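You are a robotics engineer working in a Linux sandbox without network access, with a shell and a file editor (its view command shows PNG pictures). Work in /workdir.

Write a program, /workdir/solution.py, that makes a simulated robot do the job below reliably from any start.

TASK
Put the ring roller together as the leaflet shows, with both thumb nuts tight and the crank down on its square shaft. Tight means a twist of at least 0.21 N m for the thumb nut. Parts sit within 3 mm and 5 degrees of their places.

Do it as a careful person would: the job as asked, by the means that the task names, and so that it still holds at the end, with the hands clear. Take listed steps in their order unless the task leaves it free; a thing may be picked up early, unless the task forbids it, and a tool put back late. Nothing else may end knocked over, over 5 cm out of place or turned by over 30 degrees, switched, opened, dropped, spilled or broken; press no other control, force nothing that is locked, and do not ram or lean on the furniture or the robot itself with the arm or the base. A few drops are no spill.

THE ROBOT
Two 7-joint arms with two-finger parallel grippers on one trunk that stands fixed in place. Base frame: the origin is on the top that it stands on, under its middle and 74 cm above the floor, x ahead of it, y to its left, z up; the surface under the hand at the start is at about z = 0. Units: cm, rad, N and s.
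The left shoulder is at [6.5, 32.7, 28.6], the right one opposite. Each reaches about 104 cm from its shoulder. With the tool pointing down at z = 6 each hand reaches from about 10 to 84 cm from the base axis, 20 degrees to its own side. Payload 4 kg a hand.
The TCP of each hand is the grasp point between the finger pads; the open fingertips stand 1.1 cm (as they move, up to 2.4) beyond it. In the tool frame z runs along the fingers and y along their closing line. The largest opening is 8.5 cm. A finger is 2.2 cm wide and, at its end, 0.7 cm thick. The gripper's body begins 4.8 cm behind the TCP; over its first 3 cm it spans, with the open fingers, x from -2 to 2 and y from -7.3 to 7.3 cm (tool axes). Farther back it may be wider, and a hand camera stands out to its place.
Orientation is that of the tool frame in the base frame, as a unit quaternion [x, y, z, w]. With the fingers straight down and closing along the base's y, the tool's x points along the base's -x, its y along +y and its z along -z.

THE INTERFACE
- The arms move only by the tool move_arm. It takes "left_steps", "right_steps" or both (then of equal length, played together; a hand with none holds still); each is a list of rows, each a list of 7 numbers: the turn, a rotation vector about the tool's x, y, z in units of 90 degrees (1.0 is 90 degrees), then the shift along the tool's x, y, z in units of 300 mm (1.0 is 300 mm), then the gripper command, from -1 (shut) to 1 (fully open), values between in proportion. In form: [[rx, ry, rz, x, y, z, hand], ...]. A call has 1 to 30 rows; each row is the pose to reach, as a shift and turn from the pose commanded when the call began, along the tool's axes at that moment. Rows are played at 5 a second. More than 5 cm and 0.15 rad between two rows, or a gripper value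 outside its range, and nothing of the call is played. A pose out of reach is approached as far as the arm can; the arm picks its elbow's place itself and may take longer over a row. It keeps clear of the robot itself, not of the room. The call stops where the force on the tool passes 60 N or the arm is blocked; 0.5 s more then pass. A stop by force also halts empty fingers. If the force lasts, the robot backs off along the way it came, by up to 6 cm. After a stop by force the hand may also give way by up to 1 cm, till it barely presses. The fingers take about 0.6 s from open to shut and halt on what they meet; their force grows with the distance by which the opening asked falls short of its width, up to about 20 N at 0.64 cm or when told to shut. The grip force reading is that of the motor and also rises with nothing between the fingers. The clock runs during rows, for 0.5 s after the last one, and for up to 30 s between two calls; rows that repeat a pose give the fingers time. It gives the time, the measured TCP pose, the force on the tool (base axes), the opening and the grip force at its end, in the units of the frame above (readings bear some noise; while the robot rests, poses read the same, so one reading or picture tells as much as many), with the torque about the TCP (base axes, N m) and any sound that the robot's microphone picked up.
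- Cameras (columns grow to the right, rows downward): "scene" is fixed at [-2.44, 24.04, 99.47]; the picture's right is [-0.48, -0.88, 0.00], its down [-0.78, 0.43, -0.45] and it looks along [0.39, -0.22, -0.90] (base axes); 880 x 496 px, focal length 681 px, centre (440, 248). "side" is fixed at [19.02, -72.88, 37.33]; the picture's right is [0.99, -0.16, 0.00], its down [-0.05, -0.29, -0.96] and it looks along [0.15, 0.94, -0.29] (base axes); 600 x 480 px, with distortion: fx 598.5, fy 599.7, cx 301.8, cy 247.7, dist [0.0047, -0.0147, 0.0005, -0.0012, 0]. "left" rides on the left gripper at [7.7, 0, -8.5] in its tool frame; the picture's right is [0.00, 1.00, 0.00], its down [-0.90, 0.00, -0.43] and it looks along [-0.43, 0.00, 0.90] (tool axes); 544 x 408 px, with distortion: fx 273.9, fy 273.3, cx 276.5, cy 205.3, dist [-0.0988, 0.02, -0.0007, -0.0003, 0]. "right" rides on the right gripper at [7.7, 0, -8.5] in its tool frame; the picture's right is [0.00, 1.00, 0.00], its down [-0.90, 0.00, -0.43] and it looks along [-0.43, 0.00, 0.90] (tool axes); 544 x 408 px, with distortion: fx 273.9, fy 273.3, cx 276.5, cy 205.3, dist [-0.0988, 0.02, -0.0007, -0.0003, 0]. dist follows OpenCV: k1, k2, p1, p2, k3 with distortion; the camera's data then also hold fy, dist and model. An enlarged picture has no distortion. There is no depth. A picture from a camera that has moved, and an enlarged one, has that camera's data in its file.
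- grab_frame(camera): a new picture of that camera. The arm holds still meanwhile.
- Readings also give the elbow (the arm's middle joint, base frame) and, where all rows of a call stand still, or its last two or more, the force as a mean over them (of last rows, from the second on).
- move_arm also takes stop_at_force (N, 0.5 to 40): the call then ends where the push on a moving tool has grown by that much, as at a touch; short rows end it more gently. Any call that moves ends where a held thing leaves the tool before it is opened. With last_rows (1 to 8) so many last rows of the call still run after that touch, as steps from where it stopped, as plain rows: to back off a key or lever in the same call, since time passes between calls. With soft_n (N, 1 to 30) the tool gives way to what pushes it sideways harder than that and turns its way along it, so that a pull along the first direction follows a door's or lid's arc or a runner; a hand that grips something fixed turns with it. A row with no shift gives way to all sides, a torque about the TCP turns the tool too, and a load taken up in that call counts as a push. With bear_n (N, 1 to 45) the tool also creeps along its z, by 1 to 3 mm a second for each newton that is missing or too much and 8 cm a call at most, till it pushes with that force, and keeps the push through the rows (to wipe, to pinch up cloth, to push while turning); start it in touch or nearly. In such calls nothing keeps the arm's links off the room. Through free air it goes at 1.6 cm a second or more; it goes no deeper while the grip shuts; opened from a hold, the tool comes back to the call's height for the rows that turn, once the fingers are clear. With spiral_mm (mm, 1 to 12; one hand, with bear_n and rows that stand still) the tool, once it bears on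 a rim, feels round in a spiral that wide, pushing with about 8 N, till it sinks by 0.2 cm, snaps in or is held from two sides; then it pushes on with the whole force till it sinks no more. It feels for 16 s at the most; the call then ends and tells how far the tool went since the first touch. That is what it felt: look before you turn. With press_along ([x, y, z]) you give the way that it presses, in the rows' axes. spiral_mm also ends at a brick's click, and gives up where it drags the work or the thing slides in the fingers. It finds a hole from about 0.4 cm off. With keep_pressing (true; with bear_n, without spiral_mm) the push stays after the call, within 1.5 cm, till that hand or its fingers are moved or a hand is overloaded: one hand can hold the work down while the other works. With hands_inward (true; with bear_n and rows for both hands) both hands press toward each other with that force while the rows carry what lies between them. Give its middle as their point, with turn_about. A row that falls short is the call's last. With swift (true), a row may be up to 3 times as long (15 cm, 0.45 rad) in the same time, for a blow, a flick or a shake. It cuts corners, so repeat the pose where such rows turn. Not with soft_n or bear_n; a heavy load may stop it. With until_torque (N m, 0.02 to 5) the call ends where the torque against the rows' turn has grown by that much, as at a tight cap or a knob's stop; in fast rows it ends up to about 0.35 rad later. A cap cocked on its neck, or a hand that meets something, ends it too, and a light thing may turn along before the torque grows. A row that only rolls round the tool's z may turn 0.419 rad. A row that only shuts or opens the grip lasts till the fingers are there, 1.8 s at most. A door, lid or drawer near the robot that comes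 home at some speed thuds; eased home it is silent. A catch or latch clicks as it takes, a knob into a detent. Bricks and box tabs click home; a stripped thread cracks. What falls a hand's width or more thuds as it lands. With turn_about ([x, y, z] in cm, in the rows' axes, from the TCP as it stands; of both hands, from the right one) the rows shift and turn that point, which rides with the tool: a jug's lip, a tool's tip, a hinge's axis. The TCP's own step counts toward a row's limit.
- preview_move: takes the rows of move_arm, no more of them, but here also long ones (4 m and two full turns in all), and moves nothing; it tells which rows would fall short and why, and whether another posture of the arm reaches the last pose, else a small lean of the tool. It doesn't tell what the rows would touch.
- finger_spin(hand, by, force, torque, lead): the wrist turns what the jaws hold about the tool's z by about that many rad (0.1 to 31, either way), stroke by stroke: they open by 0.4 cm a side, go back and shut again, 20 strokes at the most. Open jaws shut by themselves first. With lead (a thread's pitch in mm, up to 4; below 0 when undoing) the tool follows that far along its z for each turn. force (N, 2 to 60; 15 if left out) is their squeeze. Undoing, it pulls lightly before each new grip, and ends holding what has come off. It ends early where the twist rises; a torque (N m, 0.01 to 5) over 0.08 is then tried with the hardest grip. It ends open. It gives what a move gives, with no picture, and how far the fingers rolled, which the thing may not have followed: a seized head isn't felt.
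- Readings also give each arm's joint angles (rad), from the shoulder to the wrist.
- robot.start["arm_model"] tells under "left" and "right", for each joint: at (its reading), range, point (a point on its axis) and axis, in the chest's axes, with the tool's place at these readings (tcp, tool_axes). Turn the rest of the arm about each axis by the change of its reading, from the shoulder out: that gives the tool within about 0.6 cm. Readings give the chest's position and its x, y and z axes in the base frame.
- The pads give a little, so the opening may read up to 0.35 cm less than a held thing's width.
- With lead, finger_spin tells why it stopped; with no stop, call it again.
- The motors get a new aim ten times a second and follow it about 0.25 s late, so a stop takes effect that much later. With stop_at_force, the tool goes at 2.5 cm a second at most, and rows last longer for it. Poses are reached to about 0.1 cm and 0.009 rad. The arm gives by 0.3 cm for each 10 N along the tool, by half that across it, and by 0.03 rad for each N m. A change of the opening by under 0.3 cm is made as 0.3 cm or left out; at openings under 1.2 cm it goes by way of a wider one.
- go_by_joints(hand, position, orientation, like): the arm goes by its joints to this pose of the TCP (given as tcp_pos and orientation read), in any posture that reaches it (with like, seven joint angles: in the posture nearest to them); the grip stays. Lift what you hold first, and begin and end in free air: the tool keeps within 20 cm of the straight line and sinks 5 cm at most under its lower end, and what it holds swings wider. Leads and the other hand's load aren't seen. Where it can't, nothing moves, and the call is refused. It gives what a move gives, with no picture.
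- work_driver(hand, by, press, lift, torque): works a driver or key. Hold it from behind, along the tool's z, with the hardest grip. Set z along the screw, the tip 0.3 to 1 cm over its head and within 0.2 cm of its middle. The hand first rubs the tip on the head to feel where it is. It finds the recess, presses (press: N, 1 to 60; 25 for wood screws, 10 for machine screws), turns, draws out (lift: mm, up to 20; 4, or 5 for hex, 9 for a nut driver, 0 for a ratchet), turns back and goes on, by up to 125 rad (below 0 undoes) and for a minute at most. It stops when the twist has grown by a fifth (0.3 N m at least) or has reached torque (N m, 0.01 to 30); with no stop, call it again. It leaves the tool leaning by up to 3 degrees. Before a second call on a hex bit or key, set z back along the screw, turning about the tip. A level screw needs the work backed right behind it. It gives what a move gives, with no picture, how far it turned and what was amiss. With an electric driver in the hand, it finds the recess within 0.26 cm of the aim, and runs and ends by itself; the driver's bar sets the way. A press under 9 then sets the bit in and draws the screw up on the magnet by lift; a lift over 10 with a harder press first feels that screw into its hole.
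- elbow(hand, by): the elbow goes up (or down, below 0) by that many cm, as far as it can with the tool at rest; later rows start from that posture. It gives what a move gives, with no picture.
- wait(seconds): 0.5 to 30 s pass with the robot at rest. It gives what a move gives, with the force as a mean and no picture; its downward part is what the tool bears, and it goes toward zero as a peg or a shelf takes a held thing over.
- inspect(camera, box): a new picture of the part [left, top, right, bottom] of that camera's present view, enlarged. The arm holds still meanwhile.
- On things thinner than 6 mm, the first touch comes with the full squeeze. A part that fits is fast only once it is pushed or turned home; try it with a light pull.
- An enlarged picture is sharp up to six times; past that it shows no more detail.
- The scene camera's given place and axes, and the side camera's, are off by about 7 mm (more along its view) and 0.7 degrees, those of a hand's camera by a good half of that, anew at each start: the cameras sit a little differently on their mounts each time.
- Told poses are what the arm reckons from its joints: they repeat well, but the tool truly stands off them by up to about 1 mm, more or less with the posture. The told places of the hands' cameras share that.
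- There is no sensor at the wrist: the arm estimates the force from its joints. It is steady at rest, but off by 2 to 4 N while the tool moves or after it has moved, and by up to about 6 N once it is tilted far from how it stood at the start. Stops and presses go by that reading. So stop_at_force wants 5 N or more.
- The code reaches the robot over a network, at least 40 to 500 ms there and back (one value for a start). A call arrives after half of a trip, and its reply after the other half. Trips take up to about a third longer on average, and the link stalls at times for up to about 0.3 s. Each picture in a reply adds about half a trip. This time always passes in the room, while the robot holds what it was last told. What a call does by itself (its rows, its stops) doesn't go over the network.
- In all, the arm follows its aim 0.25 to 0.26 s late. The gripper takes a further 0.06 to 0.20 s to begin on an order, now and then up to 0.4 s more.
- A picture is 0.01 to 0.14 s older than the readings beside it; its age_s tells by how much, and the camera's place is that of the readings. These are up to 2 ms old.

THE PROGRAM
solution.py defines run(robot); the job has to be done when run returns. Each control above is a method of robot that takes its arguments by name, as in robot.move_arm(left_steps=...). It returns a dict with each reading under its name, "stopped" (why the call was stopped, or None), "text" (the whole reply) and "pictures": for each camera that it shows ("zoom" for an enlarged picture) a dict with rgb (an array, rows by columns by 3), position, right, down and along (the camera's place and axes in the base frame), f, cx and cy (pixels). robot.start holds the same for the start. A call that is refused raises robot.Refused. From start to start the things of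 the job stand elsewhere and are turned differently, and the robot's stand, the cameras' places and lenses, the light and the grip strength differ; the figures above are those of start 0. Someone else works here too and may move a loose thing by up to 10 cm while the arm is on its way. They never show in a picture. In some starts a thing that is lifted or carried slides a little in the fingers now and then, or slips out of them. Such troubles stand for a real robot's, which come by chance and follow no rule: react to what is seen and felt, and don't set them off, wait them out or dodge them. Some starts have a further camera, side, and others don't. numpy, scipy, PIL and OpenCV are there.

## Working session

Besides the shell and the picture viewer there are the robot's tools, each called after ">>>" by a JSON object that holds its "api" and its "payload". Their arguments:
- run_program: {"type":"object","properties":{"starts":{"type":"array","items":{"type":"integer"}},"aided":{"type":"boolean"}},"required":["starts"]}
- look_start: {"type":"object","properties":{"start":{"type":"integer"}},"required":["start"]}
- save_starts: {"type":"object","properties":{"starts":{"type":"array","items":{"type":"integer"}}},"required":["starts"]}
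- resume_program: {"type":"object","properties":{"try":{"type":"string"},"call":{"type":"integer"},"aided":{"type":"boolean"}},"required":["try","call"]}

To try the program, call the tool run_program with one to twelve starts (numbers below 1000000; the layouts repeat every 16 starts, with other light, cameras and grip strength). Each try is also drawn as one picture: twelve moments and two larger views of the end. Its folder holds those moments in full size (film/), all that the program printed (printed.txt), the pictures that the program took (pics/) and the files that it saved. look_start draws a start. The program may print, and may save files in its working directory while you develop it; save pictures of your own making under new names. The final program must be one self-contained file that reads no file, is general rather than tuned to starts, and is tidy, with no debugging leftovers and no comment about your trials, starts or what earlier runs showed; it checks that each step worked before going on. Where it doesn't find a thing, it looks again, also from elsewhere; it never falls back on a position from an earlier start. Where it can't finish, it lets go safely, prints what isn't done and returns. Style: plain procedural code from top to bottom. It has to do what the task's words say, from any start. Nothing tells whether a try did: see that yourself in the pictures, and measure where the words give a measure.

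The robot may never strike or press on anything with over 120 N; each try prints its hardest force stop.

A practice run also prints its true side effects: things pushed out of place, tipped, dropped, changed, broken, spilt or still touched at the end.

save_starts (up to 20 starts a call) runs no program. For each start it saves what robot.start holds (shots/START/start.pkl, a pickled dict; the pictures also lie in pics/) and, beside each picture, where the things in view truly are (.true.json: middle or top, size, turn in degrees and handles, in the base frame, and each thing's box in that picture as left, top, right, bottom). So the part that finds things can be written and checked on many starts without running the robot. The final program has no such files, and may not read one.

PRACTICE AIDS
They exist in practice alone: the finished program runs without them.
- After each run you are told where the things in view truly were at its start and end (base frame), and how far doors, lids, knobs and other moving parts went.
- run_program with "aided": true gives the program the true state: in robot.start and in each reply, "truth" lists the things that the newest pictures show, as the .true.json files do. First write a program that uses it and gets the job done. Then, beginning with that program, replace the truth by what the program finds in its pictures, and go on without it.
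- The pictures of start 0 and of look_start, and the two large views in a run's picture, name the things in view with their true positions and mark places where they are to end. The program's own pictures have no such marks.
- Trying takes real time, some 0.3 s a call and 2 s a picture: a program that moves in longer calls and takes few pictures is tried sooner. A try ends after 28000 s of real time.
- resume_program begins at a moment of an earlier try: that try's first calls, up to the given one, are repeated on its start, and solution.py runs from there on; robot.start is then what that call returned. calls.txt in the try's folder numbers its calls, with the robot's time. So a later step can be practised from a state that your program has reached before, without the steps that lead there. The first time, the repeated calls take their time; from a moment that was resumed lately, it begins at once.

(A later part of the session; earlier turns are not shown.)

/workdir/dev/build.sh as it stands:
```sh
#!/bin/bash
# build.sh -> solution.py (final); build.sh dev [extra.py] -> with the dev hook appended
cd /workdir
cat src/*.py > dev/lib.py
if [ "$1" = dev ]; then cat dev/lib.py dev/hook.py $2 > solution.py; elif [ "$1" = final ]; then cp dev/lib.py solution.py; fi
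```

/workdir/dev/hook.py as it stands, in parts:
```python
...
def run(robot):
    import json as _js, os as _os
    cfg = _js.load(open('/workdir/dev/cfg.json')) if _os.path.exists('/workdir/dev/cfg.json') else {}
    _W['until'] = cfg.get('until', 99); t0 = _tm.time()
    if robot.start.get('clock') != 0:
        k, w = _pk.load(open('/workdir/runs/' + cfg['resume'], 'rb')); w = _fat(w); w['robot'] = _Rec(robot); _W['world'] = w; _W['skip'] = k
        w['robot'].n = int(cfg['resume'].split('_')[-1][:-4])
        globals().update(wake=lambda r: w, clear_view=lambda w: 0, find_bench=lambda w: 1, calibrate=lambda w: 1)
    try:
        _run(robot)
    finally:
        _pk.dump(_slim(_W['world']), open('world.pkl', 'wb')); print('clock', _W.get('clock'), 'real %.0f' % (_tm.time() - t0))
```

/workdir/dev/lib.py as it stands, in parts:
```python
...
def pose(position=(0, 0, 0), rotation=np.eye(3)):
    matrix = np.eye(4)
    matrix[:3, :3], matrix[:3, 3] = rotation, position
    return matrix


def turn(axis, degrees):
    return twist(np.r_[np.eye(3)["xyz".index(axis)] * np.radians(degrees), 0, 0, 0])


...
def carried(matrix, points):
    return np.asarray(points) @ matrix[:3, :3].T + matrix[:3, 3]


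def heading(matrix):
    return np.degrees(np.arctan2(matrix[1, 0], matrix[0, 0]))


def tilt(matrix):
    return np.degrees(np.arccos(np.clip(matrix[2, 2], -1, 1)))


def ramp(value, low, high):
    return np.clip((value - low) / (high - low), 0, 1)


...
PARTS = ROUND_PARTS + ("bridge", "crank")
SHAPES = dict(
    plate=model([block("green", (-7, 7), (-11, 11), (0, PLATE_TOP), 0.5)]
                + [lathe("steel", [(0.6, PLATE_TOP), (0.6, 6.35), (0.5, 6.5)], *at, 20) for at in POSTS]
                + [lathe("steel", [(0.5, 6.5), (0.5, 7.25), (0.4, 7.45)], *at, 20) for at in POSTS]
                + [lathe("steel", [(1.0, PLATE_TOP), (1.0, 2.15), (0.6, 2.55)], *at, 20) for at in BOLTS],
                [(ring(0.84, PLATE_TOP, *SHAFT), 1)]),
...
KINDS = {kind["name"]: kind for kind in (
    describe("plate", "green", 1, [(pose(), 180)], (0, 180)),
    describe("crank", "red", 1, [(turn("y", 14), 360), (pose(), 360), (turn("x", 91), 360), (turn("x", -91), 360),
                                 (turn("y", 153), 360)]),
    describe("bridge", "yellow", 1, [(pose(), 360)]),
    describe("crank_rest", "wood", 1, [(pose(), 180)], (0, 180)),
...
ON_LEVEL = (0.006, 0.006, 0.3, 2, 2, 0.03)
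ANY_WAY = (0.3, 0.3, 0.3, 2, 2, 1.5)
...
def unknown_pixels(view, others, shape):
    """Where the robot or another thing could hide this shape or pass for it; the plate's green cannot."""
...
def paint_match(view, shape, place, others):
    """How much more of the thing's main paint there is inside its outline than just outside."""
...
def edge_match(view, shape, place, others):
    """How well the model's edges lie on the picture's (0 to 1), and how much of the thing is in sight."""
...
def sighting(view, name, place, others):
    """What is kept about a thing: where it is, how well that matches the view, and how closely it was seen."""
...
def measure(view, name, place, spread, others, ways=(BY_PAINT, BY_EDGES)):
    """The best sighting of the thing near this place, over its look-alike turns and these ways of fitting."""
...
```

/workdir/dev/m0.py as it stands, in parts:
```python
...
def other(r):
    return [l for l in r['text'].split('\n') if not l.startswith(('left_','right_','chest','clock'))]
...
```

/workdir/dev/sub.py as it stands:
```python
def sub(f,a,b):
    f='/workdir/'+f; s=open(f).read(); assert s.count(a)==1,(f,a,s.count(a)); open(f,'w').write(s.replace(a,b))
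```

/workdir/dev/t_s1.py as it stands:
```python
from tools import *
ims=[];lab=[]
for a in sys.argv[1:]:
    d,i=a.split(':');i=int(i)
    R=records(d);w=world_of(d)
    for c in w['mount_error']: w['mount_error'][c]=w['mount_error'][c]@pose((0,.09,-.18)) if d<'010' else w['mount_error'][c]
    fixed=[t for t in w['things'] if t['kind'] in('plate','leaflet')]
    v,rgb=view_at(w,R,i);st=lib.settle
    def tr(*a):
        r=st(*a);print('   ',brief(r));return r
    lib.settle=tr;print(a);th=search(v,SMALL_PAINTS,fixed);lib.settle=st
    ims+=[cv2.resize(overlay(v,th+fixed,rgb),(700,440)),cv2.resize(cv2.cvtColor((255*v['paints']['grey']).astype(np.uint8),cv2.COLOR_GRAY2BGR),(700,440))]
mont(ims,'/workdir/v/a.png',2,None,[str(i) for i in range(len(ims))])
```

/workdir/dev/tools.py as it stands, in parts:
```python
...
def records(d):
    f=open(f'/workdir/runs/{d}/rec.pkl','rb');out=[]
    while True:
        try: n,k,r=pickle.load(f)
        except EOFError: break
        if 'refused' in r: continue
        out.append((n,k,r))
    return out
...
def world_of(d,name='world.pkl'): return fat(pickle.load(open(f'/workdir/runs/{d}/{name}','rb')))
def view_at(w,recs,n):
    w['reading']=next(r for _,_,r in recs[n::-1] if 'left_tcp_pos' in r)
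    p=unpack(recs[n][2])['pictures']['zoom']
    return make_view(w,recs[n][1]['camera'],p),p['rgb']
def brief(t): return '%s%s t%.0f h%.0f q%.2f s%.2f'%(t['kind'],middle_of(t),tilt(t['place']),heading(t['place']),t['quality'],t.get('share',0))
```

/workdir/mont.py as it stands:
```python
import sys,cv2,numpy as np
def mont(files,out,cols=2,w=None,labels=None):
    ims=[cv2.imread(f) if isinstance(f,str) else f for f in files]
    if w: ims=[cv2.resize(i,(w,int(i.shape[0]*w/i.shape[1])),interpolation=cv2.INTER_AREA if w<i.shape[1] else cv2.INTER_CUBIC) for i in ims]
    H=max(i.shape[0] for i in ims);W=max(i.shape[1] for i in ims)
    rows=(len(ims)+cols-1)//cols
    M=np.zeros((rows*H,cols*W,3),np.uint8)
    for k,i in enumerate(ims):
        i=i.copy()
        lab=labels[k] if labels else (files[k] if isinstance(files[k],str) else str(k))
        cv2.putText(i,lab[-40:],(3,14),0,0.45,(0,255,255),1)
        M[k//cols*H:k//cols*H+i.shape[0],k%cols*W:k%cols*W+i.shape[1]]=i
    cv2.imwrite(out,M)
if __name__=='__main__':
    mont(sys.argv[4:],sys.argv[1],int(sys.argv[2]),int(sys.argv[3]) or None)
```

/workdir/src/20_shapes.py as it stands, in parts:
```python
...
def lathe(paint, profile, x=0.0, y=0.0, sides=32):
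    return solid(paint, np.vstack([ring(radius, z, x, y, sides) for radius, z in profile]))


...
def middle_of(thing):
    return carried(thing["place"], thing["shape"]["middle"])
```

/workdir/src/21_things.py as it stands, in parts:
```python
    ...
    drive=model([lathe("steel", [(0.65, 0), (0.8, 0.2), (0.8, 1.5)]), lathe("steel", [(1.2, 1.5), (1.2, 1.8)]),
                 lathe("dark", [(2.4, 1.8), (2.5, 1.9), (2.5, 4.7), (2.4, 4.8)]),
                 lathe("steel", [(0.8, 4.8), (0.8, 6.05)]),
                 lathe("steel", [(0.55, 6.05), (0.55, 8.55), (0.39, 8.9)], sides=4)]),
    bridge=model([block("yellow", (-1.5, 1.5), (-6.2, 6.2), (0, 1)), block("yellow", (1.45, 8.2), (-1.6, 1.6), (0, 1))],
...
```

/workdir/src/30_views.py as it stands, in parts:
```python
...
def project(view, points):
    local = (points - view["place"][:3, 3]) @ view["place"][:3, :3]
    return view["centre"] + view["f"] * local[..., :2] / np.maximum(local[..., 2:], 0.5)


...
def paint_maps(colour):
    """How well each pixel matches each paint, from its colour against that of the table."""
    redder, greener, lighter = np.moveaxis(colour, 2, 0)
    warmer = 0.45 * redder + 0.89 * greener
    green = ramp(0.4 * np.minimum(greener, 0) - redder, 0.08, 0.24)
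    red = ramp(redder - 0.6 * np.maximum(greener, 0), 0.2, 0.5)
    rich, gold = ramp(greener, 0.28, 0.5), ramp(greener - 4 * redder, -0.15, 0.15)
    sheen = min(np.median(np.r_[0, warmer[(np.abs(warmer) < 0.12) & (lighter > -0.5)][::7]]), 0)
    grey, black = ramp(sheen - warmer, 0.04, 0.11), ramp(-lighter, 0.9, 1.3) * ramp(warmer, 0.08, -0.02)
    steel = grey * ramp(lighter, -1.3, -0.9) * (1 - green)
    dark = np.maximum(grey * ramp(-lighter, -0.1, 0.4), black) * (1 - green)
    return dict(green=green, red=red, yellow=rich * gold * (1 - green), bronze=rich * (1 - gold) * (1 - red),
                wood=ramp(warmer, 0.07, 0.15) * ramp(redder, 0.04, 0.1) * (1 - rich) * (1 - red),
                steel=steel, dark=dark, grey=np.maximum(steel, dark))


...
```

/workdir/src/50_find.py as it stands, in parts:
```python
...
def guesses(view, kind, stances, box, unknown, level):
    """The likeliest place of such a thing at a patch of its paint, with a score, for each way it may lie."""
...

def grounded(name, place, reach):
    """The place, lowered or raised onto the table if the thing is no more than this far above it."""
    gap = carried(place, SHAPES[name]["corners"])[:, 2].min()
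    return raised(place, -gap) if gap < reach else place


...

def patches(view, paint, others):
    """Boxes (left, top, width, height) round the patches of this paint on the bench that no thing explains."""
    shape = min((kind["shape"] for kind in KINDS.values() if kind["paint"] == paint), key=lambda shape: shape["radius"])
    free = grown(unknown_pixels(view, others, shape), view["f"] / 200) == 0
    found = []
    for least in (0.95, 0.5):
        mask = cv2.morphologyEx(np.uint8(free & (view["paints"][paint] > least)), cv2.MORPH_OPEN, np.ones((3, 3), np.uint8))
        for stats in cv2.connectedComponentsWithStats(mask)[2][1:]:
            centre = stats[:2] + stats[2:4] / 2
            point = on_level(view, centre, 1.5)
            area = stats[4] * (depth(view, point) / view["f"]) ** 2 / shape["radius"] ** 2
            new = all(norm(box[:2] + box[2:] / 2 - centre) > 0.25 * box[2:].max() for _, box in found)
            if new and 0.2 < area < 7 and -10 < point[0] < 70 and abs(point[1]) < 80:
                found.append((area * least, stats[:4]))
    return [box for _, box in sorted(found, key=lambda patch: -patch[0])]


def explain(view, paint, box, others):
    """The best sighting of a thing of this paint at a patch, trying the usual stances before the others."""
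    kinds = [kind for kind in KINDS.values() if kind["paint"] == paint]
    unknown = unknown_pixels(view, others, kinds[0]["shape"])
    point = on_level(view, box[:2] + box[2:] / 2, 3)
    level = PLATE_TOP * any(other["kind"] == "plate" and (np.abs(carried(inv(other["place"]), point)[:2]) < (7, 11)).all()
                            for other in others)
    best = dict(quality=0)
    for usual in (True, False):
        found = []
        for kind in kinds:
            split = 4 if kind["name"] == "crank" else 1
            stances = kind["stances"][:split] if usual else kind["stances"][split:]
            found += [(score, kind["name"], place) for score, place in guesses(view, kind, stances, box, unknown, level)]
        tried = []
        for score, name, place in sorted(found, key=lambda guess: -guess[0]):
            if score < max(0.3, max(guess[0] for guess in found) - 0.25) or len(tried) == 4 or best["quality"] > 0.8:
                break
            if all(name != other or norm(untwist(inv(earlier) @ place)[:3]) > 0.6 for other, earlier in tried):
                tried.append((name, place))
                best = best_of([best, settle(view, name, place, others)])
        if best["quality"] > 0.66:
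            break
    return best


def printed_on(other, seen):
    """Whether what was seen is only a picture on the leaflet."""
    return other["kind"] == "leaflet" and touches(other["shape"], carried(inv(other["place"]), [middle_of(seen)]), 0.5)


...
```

```bash
cd /workdir && python dev/t_s1.py 009_start2:28 009_start2:48 008_start1:24 | cut -c1-70 | head -70
```

```text
009_start2:28
    drive[ 4.44 -0.93  4.45] t0 h72 q0.29 s0.50
    drive[ 3.95 -1.06  3.1 ] t74 h-126 q0.41 s0.48
    drive[ 6.61 -0.27  2.49] t90 h-179 q0.35 s0.61
    drive[3.48 0.22 3.3 ] t67 h135 q0.30 s0.41
    drive[ 3.62 -1.    3.57] t46 h176 q0.36 s0.40
009_start2:48
    roller[44.73 26.51  2.39] t26 h-5 q0.76 s0.65
    drive[60.09 51.21  2.49] t90 h159 q0.26 s0.14
    drive[64.84 36.82  2.5 ] t90 h-168 q0.27 s0.74
    roller[50.39 15.66  1.5 ] t0 h-0 q0.24 s0.51
    drive[51.92 16.41  4.45] t0 h-0 q0.17 s0.53
    roller[51.42 15.69  2.49] t90 h156 q0.20 s0.55
    roller[52.37 16.02  2.49] t90 h171 q0.30 s0.71
    roller[51.77 17.04  2.49] t90 h-141 q0.23 s0.68
    roller[50.81 15.34  2.49] t90 h116 q0.19 s0.48
    drive[67.45 36.17  2.5 ] t90 h176 q0.26 s0.46
    roller[44.93 26.81  2.37] t25 h-2 q0.76 s0.39
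    drive[45.1  27.01  4.45] t0 h22 q0.32 s0.53
008_start1:24
    crank[ 36.81 -19.05   3.1 ] t23 h152 q0.80 s1.00
    crank[ 36.83 -18.1    1.89] t92 h161 q0.29 s0.88
    crank_rest[ 33.81 -25.99   1.81] t0 h-97 q0.49 s0.87
    roller_rest[ 34.28 -22.86   1.1 ] t0 h59 q0.15 s0.77
    roller_rest[ 25.49 -38.73   1.1 ] t0 h90 q0.96 s0.30
    crank_rest[ 33.61 -27.69   1.8 ] t0 h-97 q0.29 s0.97
    roller_rest[ 34.89 -31.13   1.1 ] t0 h20 q0.14 s1.00
    roller_rest[ 34.57 -30.07   1.1 ] t0 h72 q0.17 s1.00
    crank_rest[ 31.77 -33.05   1.8 ] t0 h-141 q0.14 s0.91
    roller[43.01 -0.78  1.5 ] t0 h2 q0.78 s0.42
    drive[42.25 -0.58  4.45] t0 h69 q0.41 s0.41
```

View /workdir/v/a.png

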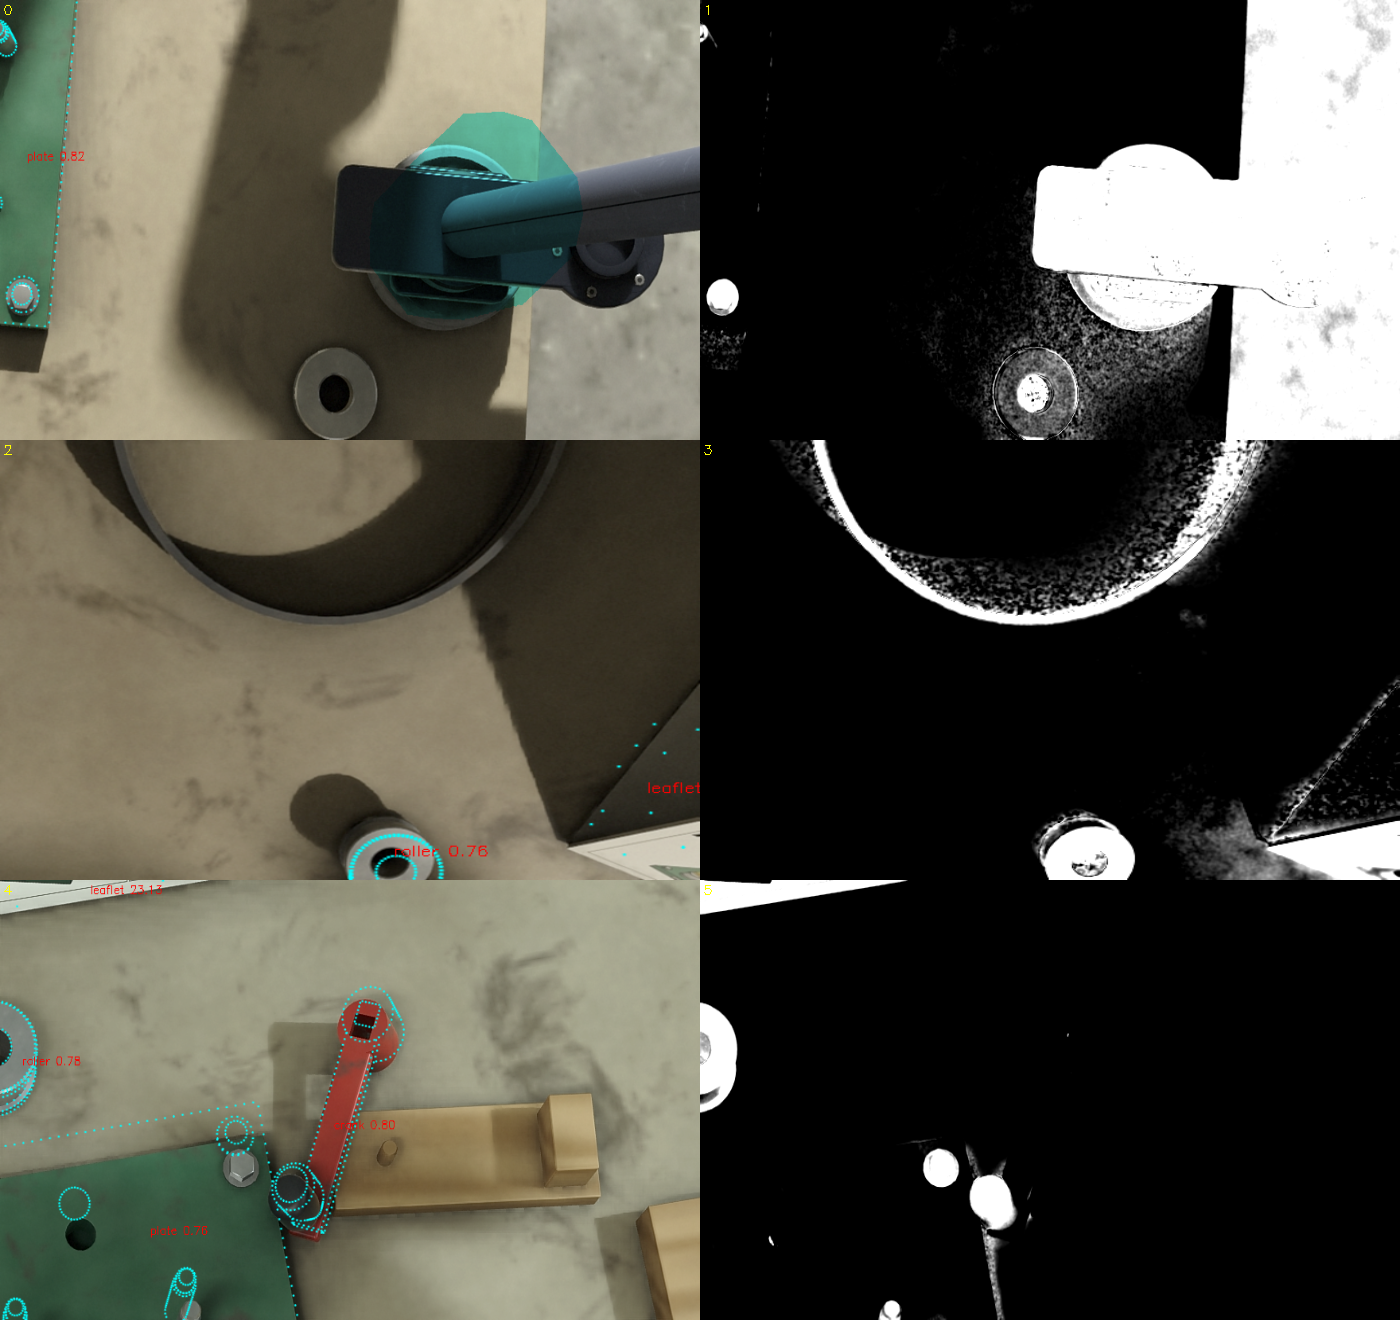

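```bash
cd /workdir && python - <<'E'
import sys; sys.path.insert(0,'/workdir/dev')
from sub import sub
sub('src/30_views.py','''    sheen = min(np.median(np.r_[0, warmer[(np.abs(warmer) < 0.12) & (lighter > -0.5)][::7]]), 0)
    grey, black = ramp(sheen - warmer, 0.04, 0.11), ramp(-lighter, 0.9, 1.3) * ramp(warmer, 0.08, -0.02)
''','''    grey, black = ramp(-warmer, 0.04, 0.11), ramp(-lighter, 0.9, 1.3) * ramp(warmer, 0.08, -0.02)
''')
s=open('/workdir/src/50_find.py').read()
a=s.index('def grounded');b=s.index('def patches')
s=s[:a]+'''def grounded(view, name, place, reach):
    """The place, moved along the line of sight onto the table if the thing is no more than this far above it."""
    gap = carried(place, SHAPES[name]["corners"])[:, 2].min()
    sight = carried(place, SHAPES[name]["middle"]) - view["place"][:3, 3]
    return pose(sight * gap / max(-sight[2], 1)) @ place if gap < reach else place


def settle(view, name, place, others):
    """A sighting of such a thing near this place: lying as guessed or, if that fits better, any other way."""
    if name == "plate":
        return measure(view, name, place, (0.015, 0.015, 0.3, 2, 2, 1), others)
    if tilt(place) < 8:
        place = pose(place[:3, 3]) @ turn("z", heading(place))
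    level = measure(view, name, grounded(view, name, place, 0.8), ON_LEVEL, others)
    if name != "crank" and (name not in PARTS or not 0.2 < level["quality"] < 0.7):
        return level
    askew = measure(view, name, place, ANY_WAY, others)["place"]
    askew = sighting(view, name, grounded(view, name, askew, 0), others)
    return askew if askew["quality"] > level["quality"] + 0.07 * (name != "crank") else level


'''+s[b:]
open('/workdir/src/50_find.py','w').write(s)
sub('src/50_find.py','''carried(inv(other["place"]), [middle_of(seen)]), 0.5)''','''carried(inv(other["place"]), [middle_of(seen)]), 1)''')
E
dev/build.sh lib; time python dev/t_search.py
```

```text
009_start2 #24 scene MISS drive [ 19.8 -35.9   4.5]
009_start2 #29 scene MISS drive [ 19.8 -35.9   4.5]
009_start2 #30 scene MISS drive [ 19.8 -35.9   4.5]
009_start2 #38 left MISS roller_rest [ 27.5 -39.    1.1]
008_start1 #24 scene MISS crank_rest [ 35.7 -26.2   1.8]
008_start1 #37 left MISS roller_rest [ 27.5 -39.    1.1]
008_start1 #47 left MISS roller [44.8 -0.6  1.5]
008_start1 #49 left MISS roller [44.8 -0.6  1.5]
008_start12 #25 scene FALSE roller[ 34.41 -37.02   1.5 ] t0 h1 q0.58 s1.00
008_start12 #25 scene MISS crank_rest [ 35.5 -22.5   1.8]
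008_start5 #47 left MISS nut [27.9 51.3  0.8]

crank 12 [0.56 0.63 0.7 ]
bridge 15 [0.54 0.65 0.72]
crank_rest 8 [0.68 0.71 0.75]
roller_rest 13 [0.55 0.61 0.73]
bush 51 [0.53 0.73 0.84]
nut 38 [0.65 0.72 0.78]
drive 8 [0.6  0.62 0.68]
roller 44 [0.57 0.66 0.75]
cpu per view 1.03
real	1m45.363s
user	2m44.239s
sys	0m0.451s
```

```bash
cd /workdir && python dev/t_s1.py 009_start2:29 008_start12:25 | cut -c1-70 | head -70; python - <<'E'
import sys; sys.path.insert(0,'/workdir/dev')
from tools import *
R=records('009_start2');w=world_of('009_start2');v,rgb=view_at(w,R,29)
fixed=[t for t in w['things'] if t['kind'] in('plate','leaflet')]
print(patches(v,'grey',fixed),project(v,np.array([19.8,-35.9,4.5])))
s=settle(v,'drive',pose((19.8,-35.9,0)),fixed);print(brief(s),edge_match(v,s['shape'],s['place'],fixed),paint_match(v,s['shape'],s['place'],fixed))
for b in patches(v,'grey',fixed)[:6]:
    for k in ('drive','roller'):
        g=guesses(v,KINDS[k],KINDS[k]['stances'],b,unknown_pixels(v,fixed,SHAPES[k]),0);g.sort(key=lambda g:-g[0]);print(b,k,[(round(a,2),round(tilt(p)),p[:2,3].round(1)) for a,p in g if tilt(p)<1],round(g[0][0],2))
E
```

```text
009_start2:29
    bridge[ 29.3  -22.73   0.5 ] t0 h-17 q0.65 s0.98
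    roller_rest[ 27.62 -39.03   1.1 ] t0 h0 q0.73 s0.74
    roller_rest[ 27.81 -39.03   1.1 ] t0 h90 q0.53 s0.74
    roller_rest[ 27.77 -38.89   1.1 ] t0 h4 q0.30 s0.74
    crank_rest[ 27.92 -42.94   1.8 ] t0 h-90 q0.27 s0.48
    roller[  2.22 -38.04   1.5 ] t0 h0 q0.00 s0.00
    drive[  2.56 -36.76   4.45] t0 h0 q0.00 s0.00
    roller[  2.34 -37.61   2.49] t90 h0 q0.00 s0.00
    roller[  2.17 -37.46   2.49] t90 h160 q0.00 s0.00
    drive[  2.46 -37.14   3.57] t46 h100 q0.00 s0.00
    drive[  2.34 -37.61   2.49] t90 h100 q0.00 s0.00
    roller[ 18.53 -38.44   1.5 ] t0 h-8 q0.17 s1.00
    roller[ 22.33 -38.66   2.49] t90 h-1 q0.29 s0.84
    roller[ 22.44 -38.43   2.49] t90 h156 q0.23 s0.89
    roller[ 22.16 -37.86   2.49] t90 h-128 q0.22 s0.97
    drive[ 21.67 -35.83   2.49] t90 h104 q0.24 s1.00
    roller[ -7.9  -18.96   1.5 ] t0 h0 q0.16 s0.71
    roller[ -7.79 -18.1    2.49] t90 h-32 q0.16 s0.75
    roller[ -7.2  -19.53   2.49] t90 h-112 q0.13 s0.99
    roller[ -8.88 -19.84   2.49] t90 h1 q0.11 s1.00
    roller[ -8.61 -18.69   2.49] t90 h-21 q0.11 s0.78
    roller[ 33.55 -39.84   1.5 ] t0 h2 q0.25 s0.60
    drive[ 34.03 -41.21   4.45] t0 h0 q0.23 s0.15
    drive[ 34.79 -40.72   2.49] t90 h83 q0.22 s0.34
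    drive[ 35.11 -39.46   3.57] t46 h-130 q0.30 s0.31
    roller[ 33.32 -40.08   2.49] t90 h-98 q0.26 s0.43
    drive[ 35.92 -39.92   2.49] t90 h150 q0.23 s0.21
008_start12:25
    roller_rest[ 20.77 -33.55   1.09] t0 h0 q0.55 s0.68
    roller_rest[ 20.77 -33.55   1.09] t0 h90 q0.55 s0.68
    roller_rest[ 20.78 -33.5    1.1 ] t0 h19 q0.30 s0.73
    crank_rest[ 21.94 -37.02   1.8 ] t0 h90 q0.37 s0.61
    crank_rest[ 33.67 -22.21   1.8 ] t0 h-90 q0.48 s1.00
    drive[ 33.87 -36.21   4.44] t0 h58 q0.57 s1.00
    roller[ 34.41 -37.02   1.5 ] t0 h1 q0.58 s1.00
    drive[ 33.53 -35.71   3.57] t46 h121 q0.42 s1.00
    drive[ 33.59 -35.71   2.49] t90 h-149 q0.35 s1.00
    drive[ 34.58 -37.25   2.49] t90 h51 q0.29 s1.00
    drive[ 35.1  -37.42   3.57] t46 h-10 q0.29 s0.91
[array([637,  93, 146, 204], dtype=int32), array([252,  33,  95,  96], dtype=int32), array([767, 436, 113,  60], dtype=int32), array([10,  0, 41, 30], dtype=int32), array([222,  82,  33,  41], dtype=int32)] [299.86  81.9 ]
drive[ 19.88 -35.97   4.45] t0 h48 q0.60 s1.00 (np.float64(0.7276787431940092), np.float64(1.0)) 0.3855981249139172
[637  93 146 204] drive [(0.38, 0, array([  2.6, -36.8]))] 0.4
[637  93 146 204] roller [(0.39, 0, array([  2.3, -38.1]))] 0.4
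[252  33  95  96] drive [(0.12, 0, array([ 19.4, -36.2]))] 0.29
[252  33  95  96] roller [(0.34, 0, array([ 18. , -39.8]))] 0.34
[767 436 113  60] drive [(0.17, 0, array([-10.1, -17.9]))] 0.31
[767 436 113  60] roller [(0.54, 0, array([ -8.6, -19. ]))] 0.59
[10  0 41 30] drive [(0.28, 0, array([ 33. , -39.3]))] 0.37
[10  0 41 30] roller [(0.3, 0, array([ 33.4, -40.6]))] 0.36
[222  82  33  41] drive [(0.12, 0, array([ 22.5, -35. ]))] 0.23
[222  82  33  41] roller [(0.11, 0, array([ 23.2, -36.9]))] 0.17
```

```bash
cd /workdir && python - <<'E'
import sys; sys.path.insert(0,'/workdir/dev')
from sub import sub
sub('src/50_find.py','''            if score < max(0.3, max(guess[0] for guess in found) - 0.25) or len(tried) == 4 or best["quality"] > 0.8:
''','''            least = max(0.1 if usual else 0.3, max(guess[0] for guess in found) - 0.3)
            if score < least or len(tried) == 4 or best["quality"] > 0.8:
''')
sub('src/21_things.py','''(0.39, 8.9)], sides=4)]),''','''(0.39, 8.9)], sides=4)], blur=0.07),''')
sub('src/21_things.py','''lathe("dark", [(2.4, 1.8)''','''lathe("steel", [(2.4, 1.8)''')
sub('src/30_views.py','''    steel = grey * ramp(lighter, -1.3, -0.9) * (1 - green)
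    dark = np.maximum(grey * ramp(-lighter, -0.1, 0.4), black) * (1 - green)
''','''    steel = np.maximum(grey, black) * (1 - green)
    dark = np.maximum(grey * ramp(-lighter, -0.1, 0.4), black) * (1 - green)
''')
E
dev/build.sh lib; time python dev/t_search.py; python dev/t_hand.py 009_start8 009_start2 008_start5 | tail -8
```

```text
009_start2 #25 scene FALSE roller[ 19.9  -35.67   2.49] t90 h2 q0.56 s0.41
009_start2 #38 left MISS roller_rest [ 27.5 -39.    1.1]
008_start1 #24 scene MISS crank_rest [ 35.7 -26.2   1.8]
008_start1 #47 left MISS roller [44.8 -0.6  1.5]
008_start1 #49 left MISS roller [44.8 -0.6  1.5]
008_start12 #25 scene MISS crank_rest [ 35.5 -22.5   1.8]
008_start12 #27 scene FALSE roller[ 4.79 -1.09  2.49] t90 h178 q0.55 s0.51


crank 12 [0.56 0.63 0.7 ]
bridge 15 [0.54 0.65 0.72]
crank_rest 8 [0.68 0.71 0.75]
roller_rest 14 [0.55 0.62 0.73]
bush 51 [0.53 0.73 0.84]
nut 39 [0.65 0.71 0.78]
drive 12 [0.67 0.68 0.76]
roller 42 [0.6  0.65 0.74]
cpu per view 1.42
real	2m21.290s
user	3m44.811s
sys	0m0.473s
Traceback (most recent call last):
  File "/workdir/dev/t_hand.py", line 21, in <module>
    out=[measure(v,name,p0,ON_LEVEL,st,fixed) for st in (ROUGH,BY_EDGES)]
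                                                         ^^^^^
NameError: name 'ROUGH' is not defined
```

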